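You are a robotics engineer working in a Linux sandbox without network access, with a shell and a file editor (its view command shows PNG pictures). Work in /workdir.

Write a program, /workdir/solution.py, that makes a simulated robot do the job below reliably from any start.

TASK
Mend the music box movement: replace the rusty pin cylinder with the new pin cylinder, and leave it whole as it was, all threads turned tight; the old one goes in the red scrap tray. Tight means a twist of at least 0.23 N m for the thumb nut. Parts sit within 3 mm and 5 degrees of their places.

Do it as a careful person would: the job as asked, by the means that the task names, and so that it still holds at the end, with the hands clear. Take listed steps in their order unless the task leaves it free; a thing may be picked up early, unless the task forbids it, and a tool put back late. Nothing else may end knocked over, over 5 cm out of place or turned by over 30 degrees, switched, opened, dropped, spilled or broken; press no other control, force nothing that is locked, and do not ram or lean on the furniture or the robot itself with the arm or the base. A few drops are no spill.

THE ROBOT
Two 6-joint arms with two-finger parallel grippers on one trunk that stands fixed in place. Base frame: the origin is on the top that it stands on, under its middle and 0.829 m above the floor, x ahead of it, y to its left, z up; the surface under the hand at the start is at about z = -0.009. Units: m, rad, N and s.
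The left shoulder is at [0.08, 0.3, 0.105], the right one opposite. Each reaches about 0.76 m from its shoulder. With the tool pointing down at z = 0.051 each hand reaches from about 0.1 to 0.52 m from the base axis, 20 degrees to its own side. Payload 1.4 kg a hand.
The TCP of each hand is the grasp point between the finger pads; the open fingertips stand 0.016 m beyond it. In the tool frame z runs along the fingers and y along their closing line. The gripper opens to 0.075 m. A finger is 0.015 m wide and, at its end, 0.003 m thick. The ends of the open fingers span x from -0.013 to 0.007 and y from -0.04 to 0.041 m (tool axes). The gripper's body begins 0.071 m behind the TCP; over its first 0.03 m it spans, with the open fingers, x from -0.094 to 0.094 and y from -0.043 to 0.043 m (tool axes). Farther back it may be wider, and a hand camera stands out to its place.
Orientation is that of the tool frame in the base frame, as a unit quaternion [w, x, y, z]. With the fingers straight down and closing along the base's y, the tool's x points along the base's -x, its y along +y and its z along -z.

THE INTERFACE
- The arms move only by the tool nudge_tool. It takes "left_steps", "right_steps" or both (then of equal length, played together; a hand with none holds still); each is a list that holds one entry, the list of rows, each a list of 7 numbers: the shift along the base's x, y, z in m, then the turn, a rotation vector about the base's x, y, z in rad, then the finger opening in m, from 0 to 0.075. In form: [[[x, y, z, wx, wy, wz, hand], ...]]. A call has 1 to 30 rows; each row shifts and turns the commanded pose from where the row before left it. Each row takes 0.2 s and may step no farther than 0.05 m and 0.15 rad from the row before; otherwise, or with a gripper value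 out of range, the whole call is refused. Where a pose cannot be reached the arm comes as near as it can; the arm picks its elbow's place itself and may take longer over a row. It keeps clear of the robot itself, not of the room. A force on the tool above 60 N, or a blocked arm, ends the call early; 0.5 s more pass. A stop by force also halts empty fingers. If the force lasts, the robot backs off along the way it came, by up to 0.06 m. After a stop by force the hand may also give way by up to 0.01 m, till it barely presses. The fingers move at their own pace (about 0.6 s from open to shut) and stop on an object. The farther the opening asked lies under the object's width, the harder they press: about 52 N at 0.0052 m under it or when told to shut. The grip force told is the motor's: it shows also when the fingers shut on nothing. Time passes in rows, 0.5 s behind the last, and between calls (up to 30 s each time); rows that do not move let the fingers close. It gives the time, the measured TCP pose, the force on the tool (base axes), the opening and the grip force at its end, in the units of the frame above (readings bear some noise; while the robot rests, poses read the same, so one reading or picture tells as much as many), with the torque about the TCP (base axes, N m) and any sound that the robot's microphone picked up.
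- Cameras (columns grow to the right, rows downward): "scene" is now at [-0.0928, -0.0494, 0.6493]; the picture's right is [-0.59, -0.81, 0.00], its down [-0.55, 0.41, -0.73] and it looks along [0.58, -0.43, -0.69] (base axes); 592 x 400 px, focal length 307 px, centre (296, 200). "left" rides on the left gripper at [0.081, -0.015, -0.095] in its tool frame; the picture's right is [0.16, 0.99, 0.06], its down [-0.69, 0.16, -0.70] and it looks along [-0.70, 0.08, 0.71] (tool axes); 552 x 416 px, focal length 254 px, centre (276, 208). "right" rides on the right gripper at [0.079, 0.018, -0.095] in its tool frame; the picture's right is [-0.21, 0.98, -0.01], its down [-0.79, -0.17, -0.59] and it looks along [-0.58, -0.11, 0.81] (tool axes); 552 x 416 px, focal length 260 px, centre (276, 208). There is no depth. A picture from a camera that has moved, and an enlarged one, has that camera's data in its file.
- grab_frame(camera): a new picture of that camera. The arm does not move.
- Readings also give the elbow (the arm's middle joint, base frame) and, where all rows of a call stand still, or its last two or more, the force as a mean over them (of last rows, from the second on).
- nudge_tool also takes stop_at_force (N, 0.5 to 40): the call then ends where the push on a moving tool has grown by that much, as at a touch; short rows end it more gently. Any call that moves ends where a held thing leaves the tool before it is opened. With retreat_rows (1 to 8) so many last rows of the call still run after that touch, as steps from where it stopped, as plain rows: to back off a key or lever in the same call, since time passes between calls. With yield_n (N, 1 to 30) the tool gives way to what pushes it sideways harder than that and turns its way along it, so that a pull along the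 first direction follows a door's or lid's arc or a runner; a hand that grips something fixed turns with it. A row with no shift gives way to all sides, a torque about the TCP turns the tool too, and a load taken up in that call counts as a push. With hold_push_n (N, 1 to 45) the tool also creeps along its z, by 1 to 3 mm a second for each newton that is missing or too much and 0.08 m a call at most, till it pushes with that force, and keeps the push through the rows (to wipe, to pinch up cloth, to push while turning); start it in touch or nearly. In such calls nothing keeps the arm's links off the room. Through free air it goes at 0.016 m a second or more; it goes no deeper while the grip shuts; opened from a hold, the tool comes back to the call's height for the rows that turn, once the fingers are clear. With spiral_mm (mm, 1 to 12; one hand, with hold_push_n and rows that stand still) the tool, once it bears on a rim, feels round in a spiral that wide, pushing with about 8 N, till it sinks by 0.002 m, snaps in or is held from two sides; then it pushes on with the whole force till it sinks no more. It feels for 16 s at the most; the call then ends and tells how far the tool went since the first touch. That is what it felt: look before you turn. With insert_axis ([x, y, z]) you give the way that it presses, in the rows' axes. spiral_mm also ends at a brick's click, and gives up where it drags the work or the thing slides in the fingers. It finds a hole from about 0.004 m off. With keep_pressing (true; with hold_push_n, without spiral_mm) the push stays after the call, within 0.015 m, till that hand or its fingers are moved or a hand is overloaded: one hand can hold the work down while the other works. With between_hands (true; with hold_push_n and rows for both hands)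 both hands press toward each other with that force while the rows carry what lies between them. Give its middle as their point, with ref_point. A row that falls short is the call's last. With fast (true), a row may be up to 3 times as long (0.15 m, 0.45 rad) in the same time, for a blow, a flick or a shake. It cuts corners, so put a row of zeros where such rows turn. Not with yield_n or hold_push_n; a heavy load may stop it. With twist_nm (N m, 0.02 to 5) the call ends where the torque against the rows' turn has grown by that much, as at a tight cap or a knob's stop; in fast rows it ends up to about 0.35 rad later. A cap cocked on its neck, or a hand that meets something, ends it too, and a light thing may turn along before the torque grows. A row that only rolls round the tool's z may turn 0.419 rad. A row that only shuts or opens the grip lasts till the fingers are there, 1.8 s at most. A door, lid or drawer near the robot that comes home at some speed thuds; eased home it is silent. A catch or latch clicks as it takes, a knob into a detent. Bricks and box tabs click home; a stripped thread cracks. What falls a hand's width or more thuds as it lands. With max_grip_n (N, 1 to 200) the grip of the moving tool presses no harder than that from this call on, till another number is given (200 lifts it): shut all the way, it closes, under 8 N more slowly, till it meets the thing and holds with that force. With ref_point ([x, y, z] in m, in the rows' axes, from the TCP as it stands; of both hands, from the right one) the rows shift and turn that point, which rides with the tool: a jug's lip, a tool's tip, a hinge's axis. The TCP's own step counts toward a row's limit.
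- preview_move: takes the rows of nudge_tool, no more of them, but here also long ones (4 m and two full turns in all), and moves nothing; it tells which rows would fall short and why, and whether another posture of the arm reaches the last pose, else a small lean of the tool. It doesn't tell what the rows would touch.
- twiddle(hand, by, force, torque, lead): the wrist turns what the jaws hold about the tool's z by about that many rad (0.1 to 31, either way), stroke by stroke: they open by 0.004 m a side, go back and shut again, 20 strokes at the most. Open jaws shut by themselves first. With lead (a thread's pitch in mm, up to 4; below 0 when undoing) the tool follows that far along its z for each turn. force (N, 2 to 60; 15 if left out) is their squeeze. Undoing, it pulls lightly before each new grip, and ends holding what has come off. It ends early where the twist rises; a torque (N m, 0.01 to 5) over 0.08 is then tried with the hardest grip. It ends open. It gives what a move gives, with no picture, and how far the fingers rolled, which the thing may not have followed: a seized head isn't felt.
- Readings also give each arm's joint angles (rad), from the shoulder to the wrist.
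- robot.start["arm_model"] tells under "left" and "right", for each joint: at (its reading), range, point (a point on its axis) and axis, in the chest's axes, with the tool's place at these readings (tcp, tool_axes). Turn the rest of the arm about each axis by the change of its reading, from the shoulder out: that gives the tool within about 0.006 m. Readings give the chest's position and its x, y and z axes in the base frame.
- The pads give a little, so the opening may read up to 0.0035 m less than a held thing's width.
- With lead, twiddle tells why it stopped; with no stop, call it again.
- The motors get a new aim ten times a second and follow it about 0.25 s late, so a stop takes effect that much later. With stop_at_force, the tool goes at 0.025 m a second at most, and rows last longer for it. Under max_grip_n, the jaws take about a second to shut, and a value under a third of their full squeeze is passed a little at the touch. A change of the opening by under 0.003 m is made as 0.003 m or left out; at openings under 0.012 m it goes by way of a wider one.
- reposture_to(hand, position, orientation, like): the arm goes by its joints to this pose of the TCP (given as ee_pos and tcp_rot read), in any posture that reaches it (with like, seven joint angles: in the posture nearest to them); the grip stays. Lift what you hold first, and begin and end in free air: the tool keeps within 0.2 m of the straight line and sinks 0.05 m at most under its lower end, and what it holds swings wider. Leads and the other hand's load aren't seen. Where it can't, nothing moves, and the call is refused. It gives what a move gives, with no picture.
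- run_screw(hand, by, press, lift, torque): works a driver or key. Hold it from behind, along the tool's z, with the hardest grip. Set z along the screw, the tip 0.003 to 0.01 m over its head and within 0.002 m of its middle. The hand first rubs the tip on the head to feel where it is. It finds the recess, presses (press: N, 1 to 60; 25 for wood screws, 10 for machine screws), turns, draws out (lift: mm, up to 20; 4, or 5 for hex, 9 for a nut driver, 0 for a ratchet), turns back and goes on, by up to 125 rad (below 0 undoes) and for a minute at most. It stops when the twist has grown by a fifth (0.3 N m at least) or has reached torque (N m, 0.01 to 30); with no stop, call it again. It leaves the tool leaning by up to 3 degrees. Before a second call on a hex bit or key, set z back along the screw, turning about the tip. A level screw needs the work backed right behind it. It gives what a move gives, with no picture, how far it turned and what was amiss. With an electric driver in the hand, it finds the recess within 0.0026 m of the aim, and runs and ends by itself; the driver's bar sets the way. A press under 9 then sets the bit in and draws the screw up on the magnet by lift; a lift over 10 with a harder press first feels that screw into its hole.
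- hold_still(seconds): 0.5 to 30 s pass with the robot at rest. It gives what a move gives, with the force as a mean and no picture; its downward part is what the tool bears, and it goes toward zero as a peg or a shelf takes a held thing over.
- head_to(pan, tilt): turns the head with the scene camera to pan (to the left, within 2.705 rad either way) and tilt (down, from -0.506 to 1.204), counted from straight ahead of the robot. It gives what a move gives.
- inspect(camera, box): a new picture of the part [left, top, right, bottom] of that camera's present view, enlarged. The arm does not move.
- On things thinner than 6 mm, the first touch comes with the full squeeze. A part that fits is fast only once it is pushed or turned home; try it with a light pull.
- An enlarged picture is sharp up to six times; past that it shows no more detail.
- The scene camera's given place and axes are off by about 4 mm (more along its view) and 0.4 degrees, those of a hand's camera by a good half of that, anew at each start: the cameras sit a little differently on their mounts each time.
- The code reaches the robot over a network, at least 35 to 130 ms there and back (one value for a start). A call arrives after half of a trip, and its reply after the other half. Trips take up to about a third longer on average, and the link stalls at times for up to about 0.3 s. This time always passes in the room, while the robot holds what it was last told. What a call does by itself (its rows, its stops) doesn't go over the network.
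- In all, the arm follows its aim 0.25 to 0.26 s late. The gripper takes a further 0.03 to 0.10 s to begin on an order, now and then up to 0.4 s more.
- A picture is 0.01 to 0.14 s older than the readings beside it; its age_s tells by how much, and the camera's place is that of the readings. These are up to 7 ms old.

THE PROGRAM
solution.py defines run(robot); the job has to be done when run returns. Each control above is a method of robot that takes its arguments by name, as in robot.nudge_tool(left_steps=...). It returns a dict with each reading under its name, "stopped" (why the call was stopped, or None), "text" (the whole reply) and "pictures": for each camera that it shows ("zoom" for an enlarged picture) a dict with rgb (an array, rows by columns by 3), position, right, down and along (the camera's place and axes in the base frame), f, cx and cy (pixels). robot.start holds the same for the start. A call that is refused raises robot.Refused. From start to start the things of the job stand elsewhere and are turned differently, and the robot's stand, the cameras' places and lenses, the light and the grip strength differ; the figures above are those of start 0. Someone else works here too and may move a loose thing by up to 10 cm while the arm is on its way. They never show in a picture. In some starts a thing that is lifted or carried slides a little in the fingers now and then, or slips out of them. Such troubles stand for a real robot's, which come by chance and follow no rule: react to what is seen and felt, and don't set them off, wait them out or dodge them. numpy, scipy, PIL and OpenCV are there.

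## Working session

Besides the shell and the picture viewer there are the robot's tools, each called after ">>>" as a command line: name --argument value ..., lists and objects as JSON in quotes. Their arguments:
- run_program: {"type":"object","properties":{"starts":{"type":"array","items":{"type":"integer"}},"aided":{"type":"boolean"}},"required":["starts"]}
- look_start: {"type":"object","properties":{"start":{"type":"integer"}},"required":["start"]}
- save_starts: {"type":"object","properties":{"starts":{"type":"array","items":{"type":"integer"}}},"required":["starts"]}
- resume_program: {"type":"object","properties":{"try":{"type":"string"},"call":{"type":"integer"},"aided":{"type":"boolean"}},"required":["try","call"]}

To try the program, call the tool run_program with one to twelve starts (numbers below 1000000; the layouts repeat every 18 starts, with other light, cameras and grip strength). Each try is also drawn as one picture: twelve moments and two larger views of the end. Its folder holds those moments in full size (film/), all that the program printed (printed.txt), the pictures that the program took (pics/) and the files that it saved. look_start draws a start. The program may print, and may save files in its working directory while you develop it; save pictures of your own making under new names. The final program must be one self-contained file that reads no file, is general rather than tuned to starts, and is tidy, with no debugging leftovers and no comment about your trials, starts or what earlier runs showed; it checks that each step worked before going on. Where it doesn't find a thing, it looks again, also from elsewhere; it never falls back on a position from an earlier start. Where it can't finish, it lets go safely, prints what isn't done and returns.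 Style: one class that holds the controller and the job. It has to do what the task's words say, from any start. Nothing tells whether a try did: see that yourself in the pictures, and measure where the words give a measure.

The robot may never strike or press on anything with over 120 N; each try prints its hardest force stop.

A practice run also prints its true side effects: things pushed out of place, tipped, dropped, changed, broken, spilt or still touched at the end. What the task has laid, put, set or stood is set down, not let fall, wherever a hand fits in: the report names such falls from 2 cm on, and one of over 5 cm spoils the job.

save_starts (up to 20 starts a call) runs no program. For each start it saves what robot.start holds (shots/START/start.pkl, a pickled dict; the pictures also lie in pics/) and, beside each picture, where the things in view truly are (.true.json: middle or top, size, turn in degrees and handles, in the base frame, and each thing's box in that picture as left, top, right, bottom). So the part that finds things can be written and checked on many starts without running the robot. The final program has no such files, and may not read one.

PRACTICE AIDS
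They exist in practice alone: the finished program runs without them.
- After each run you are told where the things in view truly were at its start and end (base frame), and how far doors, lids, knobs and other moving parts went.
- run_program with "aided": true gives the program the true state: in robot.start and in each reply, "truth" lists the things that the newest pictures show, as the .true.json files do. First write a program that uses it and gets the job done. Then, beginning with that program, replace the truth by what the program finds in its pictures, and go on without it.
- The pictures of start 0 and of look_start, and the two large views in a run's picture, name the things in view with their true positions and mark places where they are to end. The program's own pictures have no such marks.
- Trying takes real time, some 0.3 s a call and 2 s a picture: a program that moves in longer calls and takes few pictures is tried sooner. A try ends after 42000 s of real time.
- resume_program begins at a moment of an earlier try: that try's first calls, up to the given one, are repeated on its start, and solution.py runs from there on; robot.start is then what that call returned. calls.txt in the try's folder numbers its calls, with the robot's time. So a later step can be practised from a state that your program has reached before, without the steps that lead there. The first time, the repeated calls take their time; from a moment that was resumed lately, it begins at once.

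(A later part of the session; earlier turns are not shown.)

```bash
cd /workdir && ls && cat mk.sh && wc -l src/*.py && cat src/a_geom.py src/b_parts.py
```

```text
__pycache__
devlib.py
exp.py
lg
lgs
mk.sh
pics
runs
shots
solution.py
src
start0
tools
#!/bin/bash
cd /workdir; cat src/a_geom.py src/b_parts.py src/c_job.py src/d_job.py src/z_dev.py exp.py > solution.py; python3 -m py_compile solution.py; date
  413 src/a_geom.py
   52 src/b_parts.py
  408 src/c_job.py
  466 src/d_job.py
  133 src/x_core.py
    9 src/y_setup.py
   80 src/z_dev.py
 1561 total
from contextlib import suppress
from itertools import groupby
from types import SimpleNamespace

import cv2
import numpy as np
from scipy.spatial import KDTree
from scipy.spatial.transform import Rotation

MM = 0.001
UP = np.array([0.0, 0.0, 1.0])
TONES = np.float32([[0.33, 1.2, 0.4], [0.34, -1.2, 0.4], [0.33, 0, -0.8]])  # rgb to grey, red-green, yellow-blue


# ---------------------------------------------------------------- poses

def turn(vector):
    return Rotation.from_rotvec(vector).as_matrix()


def turn_of(matrix):
    return Rotation.from_matrix(matrix[:3, :3]).as_rotvec()


def pose(place=(0, 0, 0), axes=None):
    out = np.eye(4)
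    out[:3, 3] = place
    if axes is not None:
        out[:3, :3] = axes[:3, :3]
    return out


def flat(place, yaw):
    return pose(place, turn(yaw * UP))


def inverse(frame):
    return pose(-frame[:3, :3].T @ frame[:3, 3], frame[:3, :3].T)


def carry(frame, points):
    return np.asarray(points, float) @ frame[:3, :3].T + frame[:3, 3]


def shifted(frame, shift, spin=(0, 0, 0)):
    return pose(frame[:3, 3] + shift, turn(spin) @ frame[:3, :3])


def between(start, end):
    """Shift and rotation vector, in base axes, that lead from one pose to the other."""
    return np.r_[end[:3, 3] - start[:3, 3], turn_of(end[:3, :3] @ start[:3, :3].T)]


def yaw_of(frame):
    """Heading of a frame, taken from its y axis."""
    return np.arctan2(-frame[0, 1], frame[1, 1])


def wrap(angle, period=2 * np.pi):
    return (angle + period / 2) % period - period / 2


def length(vector):
    return np.linalg.norm(vector, axis=-1)


def unit(vector):
    return vector / np.maximum(length(vector)[..., None], 1e-12)


# ---------------------------------------------------------------- shapes

def prism(*rings):
    """Convex solid through rings of corners (mm): its planes, and its edges with their two faces' normals."""
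    rings = np.asarray(rings, float) * MM
    nexts, count = np.roll(rings, -1, 1), rings.shape[1]
    cap = np.tile(np.cross(rings[0], nexts[0]).sum(0), (1, count, 1))
    normals = unit(np.vstack([cap, np.cross(nexts[1:] - rings[:-1], rings[1:] - nexts[:-1]), cap]))
    on = np.vstack([rings[:1], (rings[1:] + nexts[1:] + rings[:-1] + nexts[:-1]) / 4, rings[-1:]])
    normals *= np.sign(np.sum(normals * (on - rings.mean((0, 1))), 2))[..., None]
    around = np.stack([rings, nexts, normals[:-1], normals[1:]], 2)
    upward = np.stack([rings[:-1], rings[1:], normals[1:-1], np.roll(normals[1:-1], 1, 1)], 2)
    faces = slice(count - 1, 1 - count)
    return {"normals": normals.reshape(-1, 3)[faces], "offsets": np.sum(normals * on, 2).ravel()[faces],
            "edges": np.vstack([around, upward]).reshape(-1, 4, 3), "corners": rings.reshape(-1, 3)}


def oblong(x0, x1, y0, y1, z):
    return [(x0, y0, z), (x1, y0, z), (x1, y1, z), (x0, y1, z)]


def box(x0, x1, y0, y1, z0, z1):
    return prism(oblong(x0, x1, y0, y1, z0), oblong(x0, x1, y0, y1, z1))


def rounded_box(x0, x1, y0, y1, z0, z1, radius):
    quarter = np.linspace(0, np.pi / 2, 4)
    angles = np.concatenate([quarter + k * np.pi / 2 for k in (2, 3, 0, 1)])
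    rings = []
    for z, lifts in ((z0 + radius, quarter - np.pi / 2), (z1 - radius, quarter)):
        middles = np.repeat(oblong(x0 + radius, x1 - radius, y0 + radius, y1 - radius, z), 4, 0)
        for lift in 0.9 * lifts:
            rings.append(middles + radius * np.c_[np.cos(lift) * np.cos(angles), np.cos(lift) * np.sin(angles),
                                                  np.full(16, np.sin(lift))])
    return prism(*rings)


def circle(a, b, radius, level):
    count = 48 if radius > 8 else 20
    angles = np.arange(count) * 2 * np.pi / count
    radius = radius * (1 + (np.pi / count) ** 2 / 3)
    return np.c_[a + radius * np.cos(angles), b + radius * np.sin(angles), np.full(count, level)]


def post(x, y, radius, z0, z1):
    return prism(circle(x, y, radius, z0), circle(x, y, radius, z1))


def roller(x, z, radius, y0, y1):
    return prism(circle(x, z, radius, y0)[:, [0, 2, 1]], circle(x, z, radius, y1)[:, [0, 2, 1]])


def scaled(shape, scale):
    return [{"normals": s["normals"], "offsets": s["offsets"] * scale, "corners": s["corners"] * scale,
             "edges": s["edges"] * np.array([scale, scale, 1, 1])[:, None]} for s in shape]


def placed(shape, frame):
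    """A shape moved to a pose."""
    axes = frame[:3, :3].T
    return [{"normals": s["normals"] @ axes, "offsets": s["offsets"] + s["normals"] @ axes @ frame[:3, 3],
             "edges": s["edges"] @ axes + np.outer([1, 1, 0, 0], frame[:3, 3]), "corners": carry(frame, s["corners"])}
            for s in shape]


def lattice(x, y, step=0.005):
    """Level points within x and y of the origin."""
    return np.mgrid[-x:x + 1e-6:step, -y:y + 1e-6:step, :1].reshape(3, -1).T


def corners(shape, frame):
    return carry(frame, np.concatenate([solid["corners"] for solid in shape]))


def skin(shape, spacing=0.005):
    """Points spread along the edges of a shape."""
    ends = np.concatenate([solid["edges"][:, :2] for solid in shape])
    points = np.concatenate([np.linspace(a, b, 2 + int(length(b - a) / spacing)) for a, b in ends])
    return points[np.unique(np.round(points / (0.6 * spacing)), axis=0, return_index=True)[1]]


def clearance(points, bodies):
    """How near each set of points comes to the bodies, whose solids count as boxes."""
    gap = np.full(points.shape[:-2], 1.0)
    for shape, frame in bodies:
        local = carry(inverse(frame), points)
        for solid in shape:
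            outside = np.maximum(solid["corners"].min(0) - local, local - solid["corners"].max(0))
            gap = np.minimum(gap, (length(np.maximum(outside, 0)) + np.minimum(outside.max(-1), 0)).min(-1))
    return gap


def hidden(points, eye, bodies):
    """Which points lie behind any of the bodies, each a (shape, pose), as seen from the eye."""
    out = np.zeros(len(points), bool)
    for shape, frame in bodies:
        back = inverse(frame)
        start = carry(back, points)
        rays = unit(carry(back, eye) - start)
        for solid in shape:
            middle = solid["corners"].mean(0)
            reach = length(solid["corners"] - middle).max()
            near = np.flatnonzero(~out & (length(np.cross(middle - start, rays)) < reach))
            room = solid["offsets"] - 0.03 * MM - start[near] @ solid["normals"].T
            rate = rays[near] @ solid["normals"].T + 1e-12
            enter = np.where(rate < 0, room / rate, 0).max(1, initial=0)
            out[near] = enter < np.where(rate > 0, room / rate, np.inf).min(1, initial=np.inf)
    return out


# ---------------------------------------------------------------- pictures

def make_view(picture, camera=None):
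    if camera is None:
        camera = pose(picture["position"], Rotation.from_matrix(
            np.c_[picture["right"], picture["down"], picture["along"]]).as_matrix())
    rgb = np.asarray(picture["rgb"], np.uint8)
    tones = cv2.GaussianBlur(rgb.astype(np.float32), (0, 0), 0.7) @ TONES
    return {"rgb": rgb, "tones": tones, "camera": camera, "f": picture["f"],
            "centre": np.array([picture["cx"] - 0.5, picture["cy"] - 0.5]), "size": np.array(rgb.shape[1::-1])}


def project(view, points):
    local = carry(inverse(view["camera"]), points)
    return view["centre"] + view["f"] * local[..., :2] / np.maximum(local[..., 2:], 0.01)


def on_level(view, pixels, height):
    """Where the rays of these pixels meet a level plane."""
    flat_rays = (np.asarray(pixels, float) - view["centre"]) / view["f"]
    rays = np.concatenate([flat_rays, np.ones_like(flat_rays[..., :1])], -1) @ view["camera"][:3, :3].T
    eye = view["camera"][:3, 3]
    return eye + rays * (height - eye[2]) / np.minimum(rays[..., 2:], -0.02)


def within(view, pixels, margin=3):
    return np.all((pixels > margin) & (pixels < view["size"] - 1 - margin), -1)


def shown(view, points, bodies):
    """Which points lie in the picture, and not behind any of the bodies."""
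    inside = within(view, project(view, points))
    inside[inside] = ~hidden(points[inside], view["camera"][:3, 3], bodies)
    return inside


def pick(image, pixels):
    pixels = np.float32(pixels)
    rows = pixels.reshape(len(pixels), -1, 2)
    got = cv2.remap(image, rows[..., 0], rows[..., 1], cv2.INTER_LINEAR, borderMode=cv2.BORDER_REPLICATE)
    return got.reshape(pixels.shape[:-1] + image.shape[2:])


def outline(view, shape, frame, others=(), spacing=4):
    """Points along the edges of a shape that the view shows, and the edges' directions, in the shape's axes."""
    edges = np.concatenate([solid["edges"] for solid in shape])
    eye = carry(inverse(frame), view["camera"][:3, 3])
    facing = np.sum(edges[:, 2:] * (eye - edges[:, :1]), 2) > 0
    sharp = np.sum(edges[:, 2] * edges[:, 3], 1) < 0.7
    keep = (facing[:, 0] ^ facing[:, 1]) | (sharp & facing[:, 0])
    ends = project(view, carry(frame, edges[:, :2]))
    spans = np.minimum(length(ends[:, 1] - ends[:, 0]), 1500) * keep
    total = np.cumsum(spans)
    marks = np.arange(spacing / 2, total[-1], spacing)
    index = np.searchsorted(total, marks)
    along = edges[index, 1] - edges[index, 0]
    share = ((total[index] - marks) / spans[index])[:, None]
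    points = edges[index, 1] - along * share
    proud = points + 0.02 * MM * (edges[index, 2] + edges[index, 3])
    keep = shown(view, carry(frame, proud), [(shape, frame), *others])
    outline.last = (index[keep], share[keep])  # DEV
    return points[keep], unit(along[keep])


def across(view, points, directions):
    """Pixels of edge points, and the edges' normals in the picture."""
    pixels = project(view, points)
    along = unit(project(view, points + 0.1 * MM * directions) - pixels)
    return pixels, np.c_[-along[:, 1], along[:, 0]]


def nearest_edges(view, pixels, normals, reach):
    """For each edge point, the distance along its normal to the likeliest edge, and that edge's weight."""
    steps = np.arange(-np.ceil(reach) - 2, np.ceil(reach) + 3)
    line = pixels[:, None] + steps[:, None] * normals[:, None]
    side = 1.5 * np.c_[-normals[:, 1], normals[:, 0]][:, None]
    profile = sum(pick(view["tones"], line + k * side) for k in (-1, 0, 1)) / 3
    slope = length(profile[:, 2:] - profile[:, :-2])
    before, here, after = slope[:, :-2], slope[:, 1:-1], slope[:, 2:]
    contrast = here / (profile[:, 2:-2, 0] + 40)
    strength = contrast ** 2 / (contrast ** 2 + 0.1 ** 2) * ((here >= before) & (here > after))
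    best = np.argmax(strength * (1 + contrast) * np.exp(-(steps[2:-2] / reach) ** 2), 1)
    at = np.arange(len(best)), best
    fine = (before[at] - after[at]) / np.minimum(2 * (before[at] + after[at] - 2 * here[at]), -1e-6)
    return steps[2:-2][best] + np.clip(fine, -0.5, 0.5), strength[at]


def fit(views, shape, guess, leeway, others=(), reaches=(8, 5, 3, 2), start=None):
    """Moves a shape till its edges lie on the pictures' edges.

    leeway: how far the guess may be off along and about each base axis.
    Returns the pose and the share of the outline that the pictures bear out.
    """
    frame, stiff, support = guess if start is None else start, np.diag(1 / np.square(leeway)), 0.0
    for reach in reaches:
        matches = []
        for view in views:
            points, directions = outline(view, shape, frame, others)
            if len(points) >= 8:
                pixels, normals = across(view, carry(frame, points), directions @ frame[:3, :3].T)
                offset, weight = nearest_edges(view, pixels, normals, reach)
                matches.append((view, points, pixels + offset[:, None] * normals, normals, weight))
        if not matches:
            return frame, 0.0
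        for _ in range(5):
            matrix, pull, borne = stiff.copy(), stiff @ between(frame, guess), []
            for view, points, targets, normals, weight in matches:
                world = carry(frame, points)
                local = carry(inverse(view["camera"]), world)
                miss = np.sum((targets - project(view, world)) * normals, 1)
                slope = np.c_[normals, -np.sum(normals * local[:, :2], 1) / local[:, 2]]
                slope = slope * view["f"] / local[:, 2:] @ view["camera"][:3, :3].T
                rows = np.c_[slope, np.cross(world - frame[:3, 3], slope)]
                trust = 0.2 * weight / (1 + (miss / (0.4 * reach)) ** 2) ** 2
                matrix += rows.T @ (rows * trust[:, None])
                pull += rows.T @ (trust * miss)
                borne.append(weight * np.exp(-(miss / 1.5) ** 2))
            step = np.linalg.solve(matrix, pull)
            frame = shifted(frame, step[:3], step[3:])
        support = float(np.concatenate(borne).mean())
    return frame, support


def edge_maps(view):
    """For eight directions, how clearly an edge runs across each (half-size picture)."""
    if "maps" not in view:
        tones = view["tones"]
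        gx, gy = (cv2.Sobel(tones, -1, k, 1 - k) / (4 * (tones[..., :1] + 40)) for k in (1, 0))
        xx, xy, yy = (cv2.pyrDown(np.sum(a * b, 2)) for a, b in ((gx, gx), (gx, gy), (gy, gy)))
        view["maps"] = []
        for angle in np.arange(8) * np.pi / 8:
            c, s = np.float32([np.cos(2 * angle), np.sin(2 * angle)])
            clear = np.maximum((xx - yy) * c + 2 * xy * s, 0) / (xx + yy + 1e-9)
            strength = clear ** 3 * (xx + yy) / (xx + yy + 0.08 ** 2)
            view["maps"].append(cv2.GaussianBlur(strength, (0, 0), 0.7))
    return view["maps"]


def best_shifts(view, pixels, normals, radius, count):
    """The shifts in the picture that lay most of the edge points on edges: (score, shift) pairs."""
    r = max(1, int(radius / 2))
    maps = [cv2.copyMakeBorder(m, r, r, r, r, cv2.BORDER_CONSTANT, value=0.1) for m in edge_maps(view)]
    bins = np.round(np.arctan2(normals[:, 1], normals[:, 0]) * 8 / np.pi).astype(int) % 8
    votes = np.zeros((2 * r + 1, 2 * r + 1), np.float32)
    for (u, v), k in zip(np.round(pixels / 2).astype(int), bins):
        votes += maps[k][v:v + 2 * r + 1, u:u + 2 * r + 1]
    found = []
    for _ in range(count):
        _, score, _, at = cv2.minMaxLoc(votes)
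        found.append((score / len(pixels), 2.0 * (np.array(at) - r)))
        cv2.circle(votes, at, 3, 0, -1)
    return found


def search(view, shape, guesses, radius, others=(), count=3, level=True):
    """The best starting poses within radius (m) of the guesses, shifted on the level or across the view."""
    found = []
    for guess in guesses:
        points, directions = outline(view, shape, guess, others, 5)
        if len(points) < 8:
            continue
        world = carry(guess, points)
        middle = world.mean(0)
        per_pixel = carry(inverse(view["camera"]), middle)[2] / view["f"]
        pixels, normals = across(view, world, directions @ guess[:3, :3].T)
        for score, shift in best_shifts(view, pixels, normals, min(radius / per_pixel, 400), count):
            if level:
                move = on_level(view, project(view, middle) + shift, middle[2]) - middle
            else:
                move = view["camera"][:3, :2] @ shift * per_pixel
            found.append((score, shifted(guess, move)))
    return [frame for _, frame in sorted(found, key=lambda pair: -pair[0])[:count]]


def best_fit(view, shape, starts, leeway, others, guess=None):
    """Fits from each start, and refines the best. Without a guess, each start is its own."""
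    fits = [(*fit([view], shape, s if guess is None else guess, leeway, others, (8, 5, 3), s), s) for s in starts]
    if not fits:
        return guess, 0.0
    found, _, start = max(fits, key=lambda entry: entry[1])
    return fit([view], shape, start if guess is None else guess, leeway, others, (5, 3, 2), found)


def standing_out(view, shape, middle, yaws, known, grounds, count=4):
    """Level poses round the middle at which something of this shape differs from the grounds, the best first.

    known: bodies to pass over. grounds: for each kind of ground, points that mostly show it.
    """
    step, reach = 0.002, 90
    cells = np.moveaxis(np.mgrid[-reach:reach + 1, -reach:reach + 1, :1], 0, -1)[:, :, 0] * step + middle
    points = cells + shape[0]["corners"].mean(0) * UP
    tints = np.log(np.float32(view["rgb"]) + 20) @ (TONES * np.float32([0.4, 1, 1]))
    odd = np.ones(cells.shape[:2])
    for ground in grounds:
        ground = ground[shown(view, ground, known)]
        if len(ground) > 5:
            tint = np.median(pick(tints, project(view, ground)), 0)
            odd = np.minimum(odd, np.maximum(length(pick(tints, project(view, points)) - tint) / 0.2 - 0.8, 0))
    odd[~shown(view, points.reshape(-1, 3), known).reshape(odd.shape)] = 0.25
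    top = pick(view["rgb"], project(view, points))  # DEV
    scores = []
    for yaw in yaws:
        plan = np.zeros((91, 91))
        for solid in shape:
            rim = np.int32(np.round(carry(flat(0, yaw), solid["corners"])[:, 1::-1] / step) + 45)
            cv2.fillConvexPoly(plan, cv2.convexHull(rim), 1)
        ring = cv2.dilate(plan, np.ones((9, 9))) - cv2.dilate(plan, np.ones((3, 3)))
        scores.append(cv2.filter2D(odd, -1, plan / plan.sum() - 0.7 * ring / ring.sum()))
    best, found = np.max(scores, 0), []
    while len(found) < count and best.max() > 0.4:
        column, row = cv2.minMaxLoc(best)[3]
        standing_out.scores = ([] if not found else standing_out.scores) + [round(float(best.max()), 2)]; standing_out.maps = top, odd  # DEV
        found.append(flat(cells[row, column], yaws[np.argmax([score[row, column] for score in scores])]))
        cv2.circle(best, (column, row), 14, 0, -1)
    return found


def green(rgb):
    red, leaf, blue = np.moveaxis(np.float32(rgb), -1, 0)
    return (leaf > 1.04 * red) & (leaf > 0.92 * blue) & (blue > 0.4 * leaf)


def patches(view, mask, height):
    """The mask's patches laid on a level plane: pose, width and length of the oblong round each, and its area."""
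    mask = cv2.morphologyEx(np.uint8(mask), cv2.MORPH_OPEN, np.ones((2, 2)))
    found = []
    for contour in cv2.findContours(mask, cv2.RETR_EXTERNAL, cv2.CHAIN_APPROX_SIMPLE)[0]:
        if cv2.arcLength(contour, True) > 80:
            hull = cv2.convexHull(np.float32(on_level(view, contour[:, 0], height)[:, :2]))
            middle, size, angle = cv2.minAreaRect(hull)
            yaw = wrap(np.radians(angle) + (size[0] > size[1]) * np.pi / 2, np.pi)
            found.append((flat((*middle, height), yaw), *sorted(size), cv2.contourArea(hull)))
    return found


# ---------------------------------------------------------------- the parts, in mm at their nominal size
# The movement's axes: origin on its underside midway between the studs, x away from the comb, y away from the key.

SIDES = (-1, 1)
MOVEMENT = [
    rounded_box(-55.35, 44.9, -81.2, 81.2, 0.4, 18.9, 3.35), box(-47.5, 39.9, -73.9, 73.9, 21.1, 21.2),  # base
    box(-41.9, -29.15, -27.1, 31, 21.2, 33.7), box(-29.15, -9.5, -27.1, 31, 32.5, 33.7),  # comb
    *[post(-35.25, y, 2.75, 33.7, 34.3) for y in (-15.3, 19)], post(27.3, -26, 11, 21.2, 34),  # screws, spring drum
    *[solid for s in SIDES for solid in (
        post(0, 63 * s, 6.65, 21.2, 46.2),  # pillar and stud
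        prism(*[circle(0, 63 * s, r, z) for r, z in ((2.85, 46.2), (2.85, 60.8), (1.95, 62.35))]),
        box(-8.35, 26.6, 40.4 * s, 49.6 * s, 21.2, 39.6), box(-8.3, 8.3, 51.35 * s, 55.2 * s, 21.2, 45.9),  # bearing
        box(-8.35, -3.45, 40.4 * s, 49.6 * s, 39.6, 45.9), box(3.45, 26.6, 40.4 * s, 49.6 * s, 39.6, 45.9))]]
KEEPER = [
    box(17.15, 28.5, -39.3, 39.3, 0, 4.2), post(22.85, 0, 5.5, 4.2, 19.2),
    *[solid for s in SIDES for solid in (
        box(-10.45, 10.45, 39.3 * s, 72.45 * s, 0, 4.2), box(10.45, 28.5, 39.3 * s, 50.4 * s, 0, 4.2),
        post(0, 63 * s, 3.7, 3, 4.21))]]
CYLINDER = [roller(0, 0, 11.4, -30.45, 33.3), roller(0, 0, 13.5, -35.5, -30.45), roller(0, 0, 2.8, -50, 50)]
NUT = [post(0, 0, 11.95, -9.55, 0), post(0, 0, 3.1, -1, 0.01)]
BOARD = [
    box(-100, 100, -190.5, 190.5, -7.5, -0.5), box(-93.6, 93.6, -184.2, 184.2, -0.1, 0),  # plank, green mat
    *[solid for s in SIDES for solid in (  # the new cylinder's cradle
        box(39.5, 56.6, -119.4 + 39.2 * s, -119.4 + 48.6 * s, 0, 19.3),
        box(39.5, 44.7, -119.4 + 39.2 * s, -119.4 + 48.6 * s, 19.3, 26.3),
        box(51.4, 56.6, -119.4 + 39.2 * s, -119.4 + 48.6 * s, 19.3, 26.3),
        box(39.5, 56.6, -119.4 + 51.1 * s, -119.4 + 55.2 * s, 0, 26.4))]]
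KEY = [box(5, 43, -110, -81, 0, 24)]
BEHIND = [box(135, 400, -400, 400, 0, 100)]  # room left for whatever stands behind the board
TIP = 16 * MM


def part(**measures):
    return SimpleNamespace(**{name: np.multiply(value, MM) for name, value in measures.items()})


def fingers(opening, ends_only=False):
    """The fingers, and the gripper's body, in the tool's axes."""
    half, solids = opening / 2 / MM, []
    for s in SIDES:
        rings = [oblong(x0, x1, s * (half + y0), s * (half + y1), z) for x0, x1, y0, y1, z in (
            (-6.8, 4.8, 0, 3, 16), (-30.3, 5.4, 0.7, 7.5, -11.2), (-46.6, 5.4, 2, 15.3, -30), (-55, 6, 2, 32, -71))]
        tip, middle, root = (prism(a, b) for a, b in zip(rings, rings[1:]))
        solids += [{**tip, "edges": tip["edges"][np.r_[0:4, 8:12]]}, {**middle, "edges": middle["edges"][8:]}]
        solids += [] if ends_only else [root]
    return solids + ([] if ends_only else [box(-80, 5, -50, 50, -110, -68)])


def hand_down(yaw):
    return turn(yaw * UP) @ np.diag([-1.0, 1.0, -1.0])
```

```bash
cd /workdir && cat src/c_job.py
```

```text
# ---------------------------------------------------------------- the job

NUTS = ("key side nut", "far side nut")
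CYLINDERS = ("rusty cylinder", "new cylinder")
SHAPES = {"board": BOARD, "movement": MOVEMENT, "keeper": KEEPER,
          **dict.fromkeys(NUTS, NUT), **dict.fromkeys(CYLINDERS, CYLINDER)}
# seat: a part's place in the movement; loose: how far over that it rests unscrewed; way_in: the heights through which
# it is lowered; end: how far from its middle it bears; lying: its height on the mat; tips: where the fingertips go;
# width: what is then between them.
PARTS = {
    "keeper": part(seat=(0, 0, 46.4), loose=0, way_in=(21, 8, -3), end=63, lying=0, tips=(22.85, 0, 8.2), width=11),
    **{name: part(seat=(0, 63 * s, 63.3), loose=5.75, way_in=(17, 2.5), end=0, lying=12.5, tips=(0, 0, -8), width=23.9)
       for name, s in zip(NUTS, SIDES)},
    **{name: part(seat=(0, 0, 42.4), loose=0, way_in=(11, -3), end=45, lying=12.3, tips=(0, 0, -5.5), width=22.8)
       for name in CYLINDERS}}
CRADLE = np.array([48.2, -119.3, 22.2]) * MM
PITCH = 1 * MM / (2 * np.pi)  # the threads' rise for each radian
TWIST = 0.42  # N m over the twist of a free nut, well beyond what counts as tight
CLEAR = 0.112  # the hand's height over the mat on its ways
SEEN = 0.5  # the share of an outline that a picture has to bear out
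PLAY = np.array([5, 11, 0, -14, 10, 11, 9]) * 1e-3  # how far friction lets each joint trail (rad)
REST = np.zeros(6)


def rise(height):
    return np.r_[height * UP, 0, 0, 0]


class Repair:
    def __init__(self, robot):
        self.robot = robot
        self.arms = {side: SimpleNamespace(side=side, model=robot.start["arm_model"][side], offsets=np.zeros(7),
                                           lens=make_view(robot.start["pictures"][side]), opening=0.06, ready=False)
                     for side in ("right", "left")}
        self.arm = self.arms["right"]
        self.take(robot.start)
        for arm in self.arms.values():
            arm.aim, arm.home = arm.read, shifted(arm.read, (-0.08, 0, 0.02))
            arm.mount = arm.given_mount = inverse(arm.read) @ arm.lens["camera"]
        self.scene = make_view(robot.start["pictures"]["scene"])
        self.things = {}  # name: what holds it, and its pose there
        self.scale, self.mat, self.tray = 1.0, 0.004, None

    # ------------------------------------------------------------ the arms

    def take(self, reply):
        self.reply = reply
        for side, arm in self.arms.items():
            axes = Rotation.from_quat(np.roll(reply[side + "_tcp_rot"], -1)).as_matrix()
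            arm.read = pose(reply[side + "_ee_pos"], axes)
            arm.jacobian = self.chain(arm.model, reply[side + "_joint angles"])[1]

    def reading(self, name):
        return self.reply[f"{self.arm.side}_{name}"]

    def chain(self, model, angles):
        """The tool's pose at these joint angles, and its shift and turn for a turn of each joint."""
        frame, axes, points = pose(self.reply["chest position"]), [], []
        turns = turn(np.subtract(angles, model["at"])[:, None] * model["axis"])
        for axis, point, spin in zip(model["axis"], model["point"], turns):
            axes.append(frame[:3, :3] @ axis)
            points.append(carry(frame, point))
            frame = frame @ pose(point - spin @ point, spin)
        tool = frame @ pose(model["tcp"], np.transpose(model["tool_axes"]))
        return tool, np.c_[np.cross(axes, tool[:3, 3] - points), axes].T

    def outward(self, frame):
        return frame[:2, 3] - self.arm.model["point"][0][:2]

    def bearing(self, frame):
        """The heading at which the wrist has as much room to roll either way."""
        return np.arctan2(*self.outward(frame)[::-1])

    def as_read(self, frame):
        return shifted(frame, *np.split(-self.arm.jacobian @ self.arm.offsets, 2))

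    def reaches(self, frame):
        goal, model = self.as_read(frame), self.arm.model
        limits = 0.99 * np.transpose(model["range"])
        angles = np.array([self.bearing(goal), *model["at"][1:6], wrap(self.bearing(goal) - yaw_of(goal))])
        for _ in range(10):
            angles = np.clip(angles, *limits)
            tool, jacobian = self.chain(model, angles)
            miss = between(tool, goal)
            if length(miss) < 0.001:
                return length(self.outward(goal)) > 0.165
            angles = angles + np.clip(np.linalg.pinv(jacobian) @ miss, -0.5, 0.5)
        return False

    def leaning(self, frame):
        """The pose with the fingers leant outward as far as the arm needs to get there."""
        if length(self.outward(frame)) < 0.3:
            return frame
        axis = np.cross([*unit(self.outward(frame)), 0], UP)
        return next(filter(self.reaches, (shifted(frame, 0, a * axis) for a in np.arange(0, 0.7, 0.04))), frame)

    # ------------------------------------------------------------ moving

    def play(self, rows, **options):
        """Runs rows, each a step of the hand or a new opening of the fingers. Tells why they stopped."""
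        arm, steps = self.arm, []
        aim, opening = arm.aim, arm.opening
        for row in rows:
            if np.isscalar(row):
                opening, row = row, REST
            steps.append([*map(float, row), float(opening)])
            aim = shifted(aim, row[:3], row[3:])
        self.take(self.robot.nudge_tool(**{arm.side + "_steps": [steps]}, **options))
        astray = self.reply["stopped"] or "out of reach" in self.reply["text"] or "hold_push_n" in options
        arm.aim, arm.opening = arm.read if astray else aim, opening
        for name in self.held():
            if self.reading("opening") < 0.5 * PARTS[name].width:
                self.note(name, self.frame(name), "room")
                raise LookupError(f"the {name} slipped out of the fingers")
        return self.reply["stopped"]

    def way(self, *goals, pace=0.03):
        """Rows that lead the hand through these poses."""
        aims, start = [self.arm.aim], self.frame("aim")
        for end in goals:
            roll = np.diff([self.bearing(f) + wrap(yaw_of(f) - self.bearing(f)) for f in (start, end)])[0]
            shift, lean = np.split(between(shifted(start, 0, roll * UP), end), 2)
            count = int(np.ceil(max(1, length(shift) / pace, (abs(roll) + length(lean)) / (10 * pace))))
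            for share in np.arange(1, count + 1) / count:
                frame = shifted(shifted(start, share * shift, share * roll * UP), 0, share * lean)
                aims.append(self.as_read(self.leaning(frame)))
            start = end
        steps = [between(a, b) for a, b in zip(aims, aims[1:])]
        return [part for step in steps for n in [1 + int(length(step[3:]) / 0.33)] for part in [step / n] * n]

    def quiver(self, first=2.2, count=10):
        """Rows of a fading to and fro, which frees the joints from their friction."""
        swings = np.r_[0, np.linspace(first, 0.8, count) * (-1) ** np.arange(count), 0]
        return [self.arm.jacobian @ PLAY * step for step in np.diff(swings)]

    def go(self, *goals, pace=0.03):
        rows = self.way(*goals, pace=pace)
        return not any(self.play(rows[first:first + 30], fast=True) for first in range(0, len(rows), 30))

    def above(self, frame):
        return shifted(frame, max(self.mat + CLEAR - frame[2, 3], 0) * UP)

    def travel(self, goal):
        """Up, across and down to a pose."""
        return self.go(self.above(self.frame("hand")), self.above(goal), goal)

    def settle(self, goal, tolerance=1.3 * MM):
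        """Brings the hand to rest at a pose. What it misses by shows where it really aims."""
        for _ in range(3):
            self.play(self.way(goal) + self.quiver(), fast=True)
            miss = between(self.arm.aim, self.arm.read)
            self.arm.aim = shifted(self.arm.aim, np.clip(0.6 * miss[:3], -0.003, 0.003), 0.5 * miss[3:])
            self.log('settle', miss[:3] * 1000, np.degrees(miss[3:]))  # DEV
            if length(between(self.frame("hand"), goal)[:3] * [1, 1, 0.5]) < tolerance:
                return

    def glide(self, height):
        """Straight up or down, slowly, and quivering so that the hand keeps to the line."""
        rows = self.way(shifted(self.frame("aim"), height * UP), pace=0.002) + [REST] * 2
        self.play(np.add(rows, self.quiver(1.0, len(rows) - 1)), fast=True)

    def hover(self, frame):
        self.travel(self.above(pose(frame[:3, 3], hand_down(self.bearing(frame)))))

    def use(self, side):
        """Goes on with that arm. At first it learns how its camera sits and how far its joints read wrong."""
        if self.arm.side != side and self.arm.ready:
            self.travel(self.arm.home)
        self.arm = self.arms[side]
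        if not self.arm.ready:
            self.hover(self.frame("movement") @ pose((-0.02, 0, 0)))
            self.calibrate()
            if not self.sight(0.008, 0.06, anchored=True):
                self.find_movement()
                self.hover(self.frame("movement") @ pose((-0.02, 0, 0)))
                self.need(self.sight(0.008, 0.06, anchored=True), "the hand's camera does not show the movement")
            self.arm.ready = True

    # ------------------------------------------------------------ where things are

    @staticmethod
    def need(result, trouble):
        if not result:
            raise RuntimeError(trouble)
        return result

    def frame(self, name):
        if name == "room":
            return np.eye(4)
        if name in ("hand", "aim"):
            told = self.arm.read if name == "hand" else self.arm.aim
            return shifted(told, *np.split(self.arm.jacobian @ self.arm.offsets, 2))
        holder, local = self.things[name]
        return self.frame(holder) @ local

    def holder(self, name):
        return self.things[name][0]

    def held(self):
        return [name for name in self.things if self.holder(name) == "hand"]

    def note(self, name, frame, holder=None):
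        holder = holder or self.holder(name)
        self.things[name] = holder, inverse(self.frame(holder)) @ frame

    def shape(self, name):
        return self.tray if name == "tray" else scaled(SHAPES[name], self.scale)

    def seat(self, name, height=0.0):
        return self.frame("movement") @ pose(PARTS[name].seat * self.scale + height * UP)

    def level(self, name):
        frame = self.frame(name)
        return flat(frame[:3, 3], yaw_of(frame))

    def height(self, name):
        """How far a part is over its seat."""
        return self.frame(name)[2, 3] - self.seat(name)[2, 3]

    def misfit(self, name, target):
        """Shift and turn from a part to a target, without the turn of a round part about its own axis."""
        frame = self.frame(name)
        miss = between(frame, target)
        if name != "keeper":
            axis = 2 if name in NUTS else 1
            miss[3:] = np.cross(frame[:3, axis], target[:3, axis])
        return miss

    def bodies(self, *but):
        return [(self.shape(name), self.frame(name)) for name in self.things if name not in but]

    def screens(self, name):
        """What may hide a thing."""
        return self.bodies(name, "board", "tray") + [(fingers(self.reading("opening")), self.frame("hand"))]

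    def obstacles(self, *but):
        return self.bodies("board", *but) + [(self.shape("board")[2:] + BEHIND, self.frame("board")),
                                             (scaled(KEY, self.scale), self.frame("movement"))]

    # ------------------------------------------------------------ seeing

    def look(self, points=None, margin=0.008, scene=False):
        """A new picture, enlarged to these points."""
        arm = self.arm
        lens = self.scene if scene else {**arm.lens, "camera": self.frame("hand") @ arm.mount}
        pixels = np.array([[0, 0], lens["size"]])
        if points is not None:
            around = np.reshape(points, (-1, 1, 3)) + margin * np.array(oblong(-1, 1, -1, 1, 0))
            pixels = np.clip(project(lens, around.reshape(-1, 3)), *pixels)
        size = np.round(lens["size"] * np.clip(np.max(np.ptp(pixels, axis=0) / lens["size"]), 1 / 6, 1))
        corner = np.clip(np.round((pixels.max(0) + pixels.min(0) - size) / 2), 0, lens["size"] - size)
        reply = self.robot.inspect(camera="scene" if scene else arm.side, box=[int(v) for v in (*corner, *corner + size)])
        view = make_view(reply["pictures"]["zoom"])
        if not scene:
            arm.read = view["camera"] @ inverse(arm.given_mount)
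            view["camera"] = self.frame("hand") @ arm.mount
        return view

    def face(self, point):
        x, y, z = point - self.scene["camera"][:3, 3]
        self.take(self.robot.head_to(pan=float(np.arctan2(y, x)), tilt=float(min(np.arctan2(-z, np.hypot(x, y)), 1.2))))
        self.take(self.robot.hold_still(seconds=0.5))
        self.scene = make_view(self.robot.grab_frame(camera="scene")["pictures"]["scene"])

    def calibrate(self):
        """Finds the camera's place on the hand from how it sees the fingers."""
        shape = fingers(self.reading("opening"), True)
        view = {**self.look(corners(shape, self.frame("hand")), 0.004), "camera": self.arm.given_mount}
        starts = search(view, shape, [np.eye(4)], 0.008, level=False)
        found, support = best_fit(view, shape, starts, [0.003] * 3 + [1e-5] * 3, (), np.eye(4))
        self.log('calib', found[:3, 3] * 1000, round(support, 2))  # DEV
        if support > 0.4:
            self.arm.mount = inverse(found) @ self.arm.given_mount

    def match(self, view, name, leeway):
        """The pose near the known one at which the view shows a thing best, and how well it shows there."""
        shape, known, others = self.shape(name), self.frame(name), self.screens(name)
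        ray = unit(known[:3, 3] - view["camera"][:3, 3])
        spins = (-1, -0.5, 0, 0.5, 1) if leeway[5] > 0.04 else (0,)
        guesses = [shifted(known, depth * leeway[2] * ray, spin * leeway[5] * UP)
                   for depth in (-2, -1, 0, 1, 2) for spin in spins]
        starts = search(view, shape, guesses, 3 * leeway[0], others, level=False)
        found, support = best_fit(view, shape, starts, leeway, others, known)
        d = between(known, found); self.log(name[:8], d[:3] * 1000, np.degrees(d[3:]), 'S%.2f' % support, 'hand', (inverse(self.frame("hand")) @ found)[:3, 3] * 1000)  # DEV
        return found, support

    def sight(self, shift=0.004, lean=0.015, anchored=False):
        """Looks at the movement. It stands level, so what differs in height and lean is the arm's error.

        anchored: the movement is known to stand where it was seen, so all that differs is the arm's error.
        """
        view = self.look(corners(self.shape("movement"), self.frame("movement")), 2.5 * shift)
        found, support = self.match(view, "movement", np.repeat([shift, lean], 3))
        if support < SEEN + 0.15:
            wider = self.match(view, "movement", [0.01, 0.01, shift, 2 * lean, 2 * lean, 0.12])
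            found, support = max((found, support), wider, key=lambda pair: pair[1])
        if support < SEEN + 0.06:
            return None
        if not anchored:
            self.note("movement", flat((*found[:2, 3], self.mat), yaw_of(found)))
        hand = self.frame("movement") @ inverse(found) @ self.frame("hand")
        self.arm.offsets = np.linalg.pinv(self.arm.jacobian) @ between(self.arm.read, hand)
        view["camera"] = hand @ self.arm.mount
        return view

    def measure(self, name, view=None, shift=0.002, lean=0.002, yaw=0.02):
        """Corrects a part's pose from a picture. Tells how well it showed, or 0 if it did not."""
        own = view is None
        view = view or self.look(corners(self.shape(name), self.frame(name)), 0.004 + 3 * shift)
        leeway = [shift, shift, min(shift, 0.003), lean, lean, 0.001 if name in NUTS else yaw]
        found, support = self.match(view, name, leeway)
        if support < SEEN:
            return 0.0
        if own and self.holder(name) == "movement":
            slide = between(self.frame(name), found)[:3] * [1, 1, 0]
            self.note("movement", shifted(self.frame("movement"), slide))
        self.note(name, found)
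        return support

    # ------------------------------------------------------------ finding

    def find_mat(self):
        for side in (-0.15, 0.25, -0.5):
            self.face(np.array([0.33, side, 0]))
            mats = [patch for patch in patches(self.scene, green(cv2.blur(self.scene["rgb"], (3, 3))), self.mat)
                    if 0.1 < patch[1] < 0.3 and 0.15 < patch[2] < 0.6 and length(patch[0][:2, 3]) < 0.65]
            if mats:
                return max(mats, key=lambda patch: patch[3])[0]
        raise RuntimeError("the repair board is not in sight")

    def find_movement(self):
        """Finds the movement on the mat with the head's camera, and its size from the height that it seems to have."""
        mat, shape = self.find_mat(), self.shape("movement")
        for name in self.things:
            if self.holder(name) == "movement":
                shape = shape + placed(self.shape(name), self.things[name][1])
        leeway = [0.02, 0.02, 0.03, 0.005, 0.005, 0.1]
        spots = [mat @ pose((x, y, 0)) for x in (-0.05, 0.05) for y in np.arange(-2, 3) * 0.1]
        for yaws in (np.arange(-3, 4) * 0.1, np.arange(63) * 0.1):
            view = self.look(carry(mat, oblong(-0.13, 0.2, -0.26, 0.26, 0)), scene=True)
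            starts = search(view, shape, [spot @ flat(0, yaw) for spot in spots for yaw in yaws], 0.06, count=6)
            found, support = best_fit(view, shape, starts, leeway, ())
            self.log('scene movement', found[:3, 3] * 1000, round(support, 2))  # DEV
            view = self.look(corners(shape, found), 0.015, scene=True)
            eye = view["camera"][:3, 3]
            guesses = [shifted(found, share * (found[:3, 3] - eye)) for share in (-0.03, -0.015, 0, 0.015, 0.03)]
            found, support = best_fit(view, shape, search(view, shape, guesses, 0.01, level=False), leeway, ())
            self.log('scene movement', found[:3, 3] * 1000, round(support, 2))  # DEV
            if support > SEEN:
                share = (eye[2] - self.mat) / (eye[2] - found[2, 3])
                self.note("movement", flat(eye + share * (found[:3, 3] - eye), yaw_of(found)), "room")
                return share
        raise RuntimeError("the movement is not in sight")

    def find_board(self):
        mat, shape = self.find_mat(), self.shape("board")
        view = self.look(carry(mat, oblong(-0.13, 0.15, -0.26, 0.26, 0)), scene=True)
        guesses = [mat @ flat((0, y, 0), end + yaw) for y in (-0.06, -0.02, 0.02, 0.06) for end in (0, np.pi)
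                   for yaw in np.arange(-3, 4) * 0.015]
        others = self.bodies("board")
        starts = search(view, shape, guesses, 0.03, others, 6)
        found, support = best_fit(view, shape, starts, [0.01, 0.01, 0.002, 0.005, 0.005, 0.03], others)
        self.log('scene board', found[:3, 3] * 1000, np.degrees([yaw_of(found)]), round(support, 2))  # DEV
        self.note("board", flat((*found[:2, 3], self.mat), yaw_of(found)), "room")
        return view

    def spot_tray(self, view):
        """Looks for a red patch of the tray's size. How red it shows depends on the camera, so several hues are tried."""
        hue, saturation, _ = cv2.split(cv2.cvtColor(np.float32(cv2.blur(view["rgb"], (3, 3))), cv2.COLOR_RGB2HSV))
        trays = [(frame, width, span) for limit in range(-4, 24, 3)
                 for frame, width, span, area in patches(view, ((hue + 30) % 360 < limit + 30) & (saturation > 0.4),
                                                         self.mat + 0.014)
                 if 0.055 < width < 0.098 and 0.11 < span < 0.175 and area > 0.88 * width * span
                 and length(frame[:2, 3] - self.frame("board")[:2, 3]) < 0.28
                 and length(frame[:2, 3] - self.frame("movement")[:2, 3]) > 0.07]
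        self.log('tray', len(trays), [np.r_[t[0][:2, 3] * 1000, np.degrees(yaw_of(t[0])), t[1] * 1000, t[2] * 1000] for t in trays[len(trays) // 2:][:1]])  # DEV
        if trays:
            frame, width, span = trays[len(trays) // 2]
            self.tray = [box(*np.array([-width, width, -span, span]) / 2 / MM, 0, 17)]
            self.note("tray", flat((*frame[:2, 3], self.mat), yaw_of(frame)), "room")
        return bool(trays)

    def lookouts(self, name):
        """Hovers where a thing was seen last, then over the board and round it."""
        spots = [self.frame(name)] if name in self.things else []
        spots += [self.frame("board") @ pose((x, y, 0)) for x, y in (
            (-0.03, -0.11), (0.06, -0.11), (-0.06, 0.08), (0.04, 0.08), (-0.02, -0.2), (-0.13, 0))]
        for spot in spots:
            span = length(self.outward(spot))
            self.hover(shifted(spot, [*self.outward(spot) * (np.clip(span, 0.2, 0.4) / span - 1), 0]))
            yield spot

    def find_tray(self):
        for _ in self.lookouts("tray"):
            if self.spot_tray(self.look()) or self.spot_tray(self.look(self.frame("board")[:3, 3], 0.25, scene=True)):
                return
        raise RuntimeError("the scrap tray is not in sight")

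    def survey(self):
        for name in ("keeper", "rusty cylinder", *NUTS):
            self.things[name] = "movement", pose(PARTS[name].seat)
        self.scale *= self.find_movement()
        for name in ("keeper", "rusty cylinder", *NUTS):
            self.note(name, self.seat(name))
        self.spot_tray(self.find_board())
        self.note("new cylinder", self.frame("board") @ pose(CRADLE * self.scale), "room")
```

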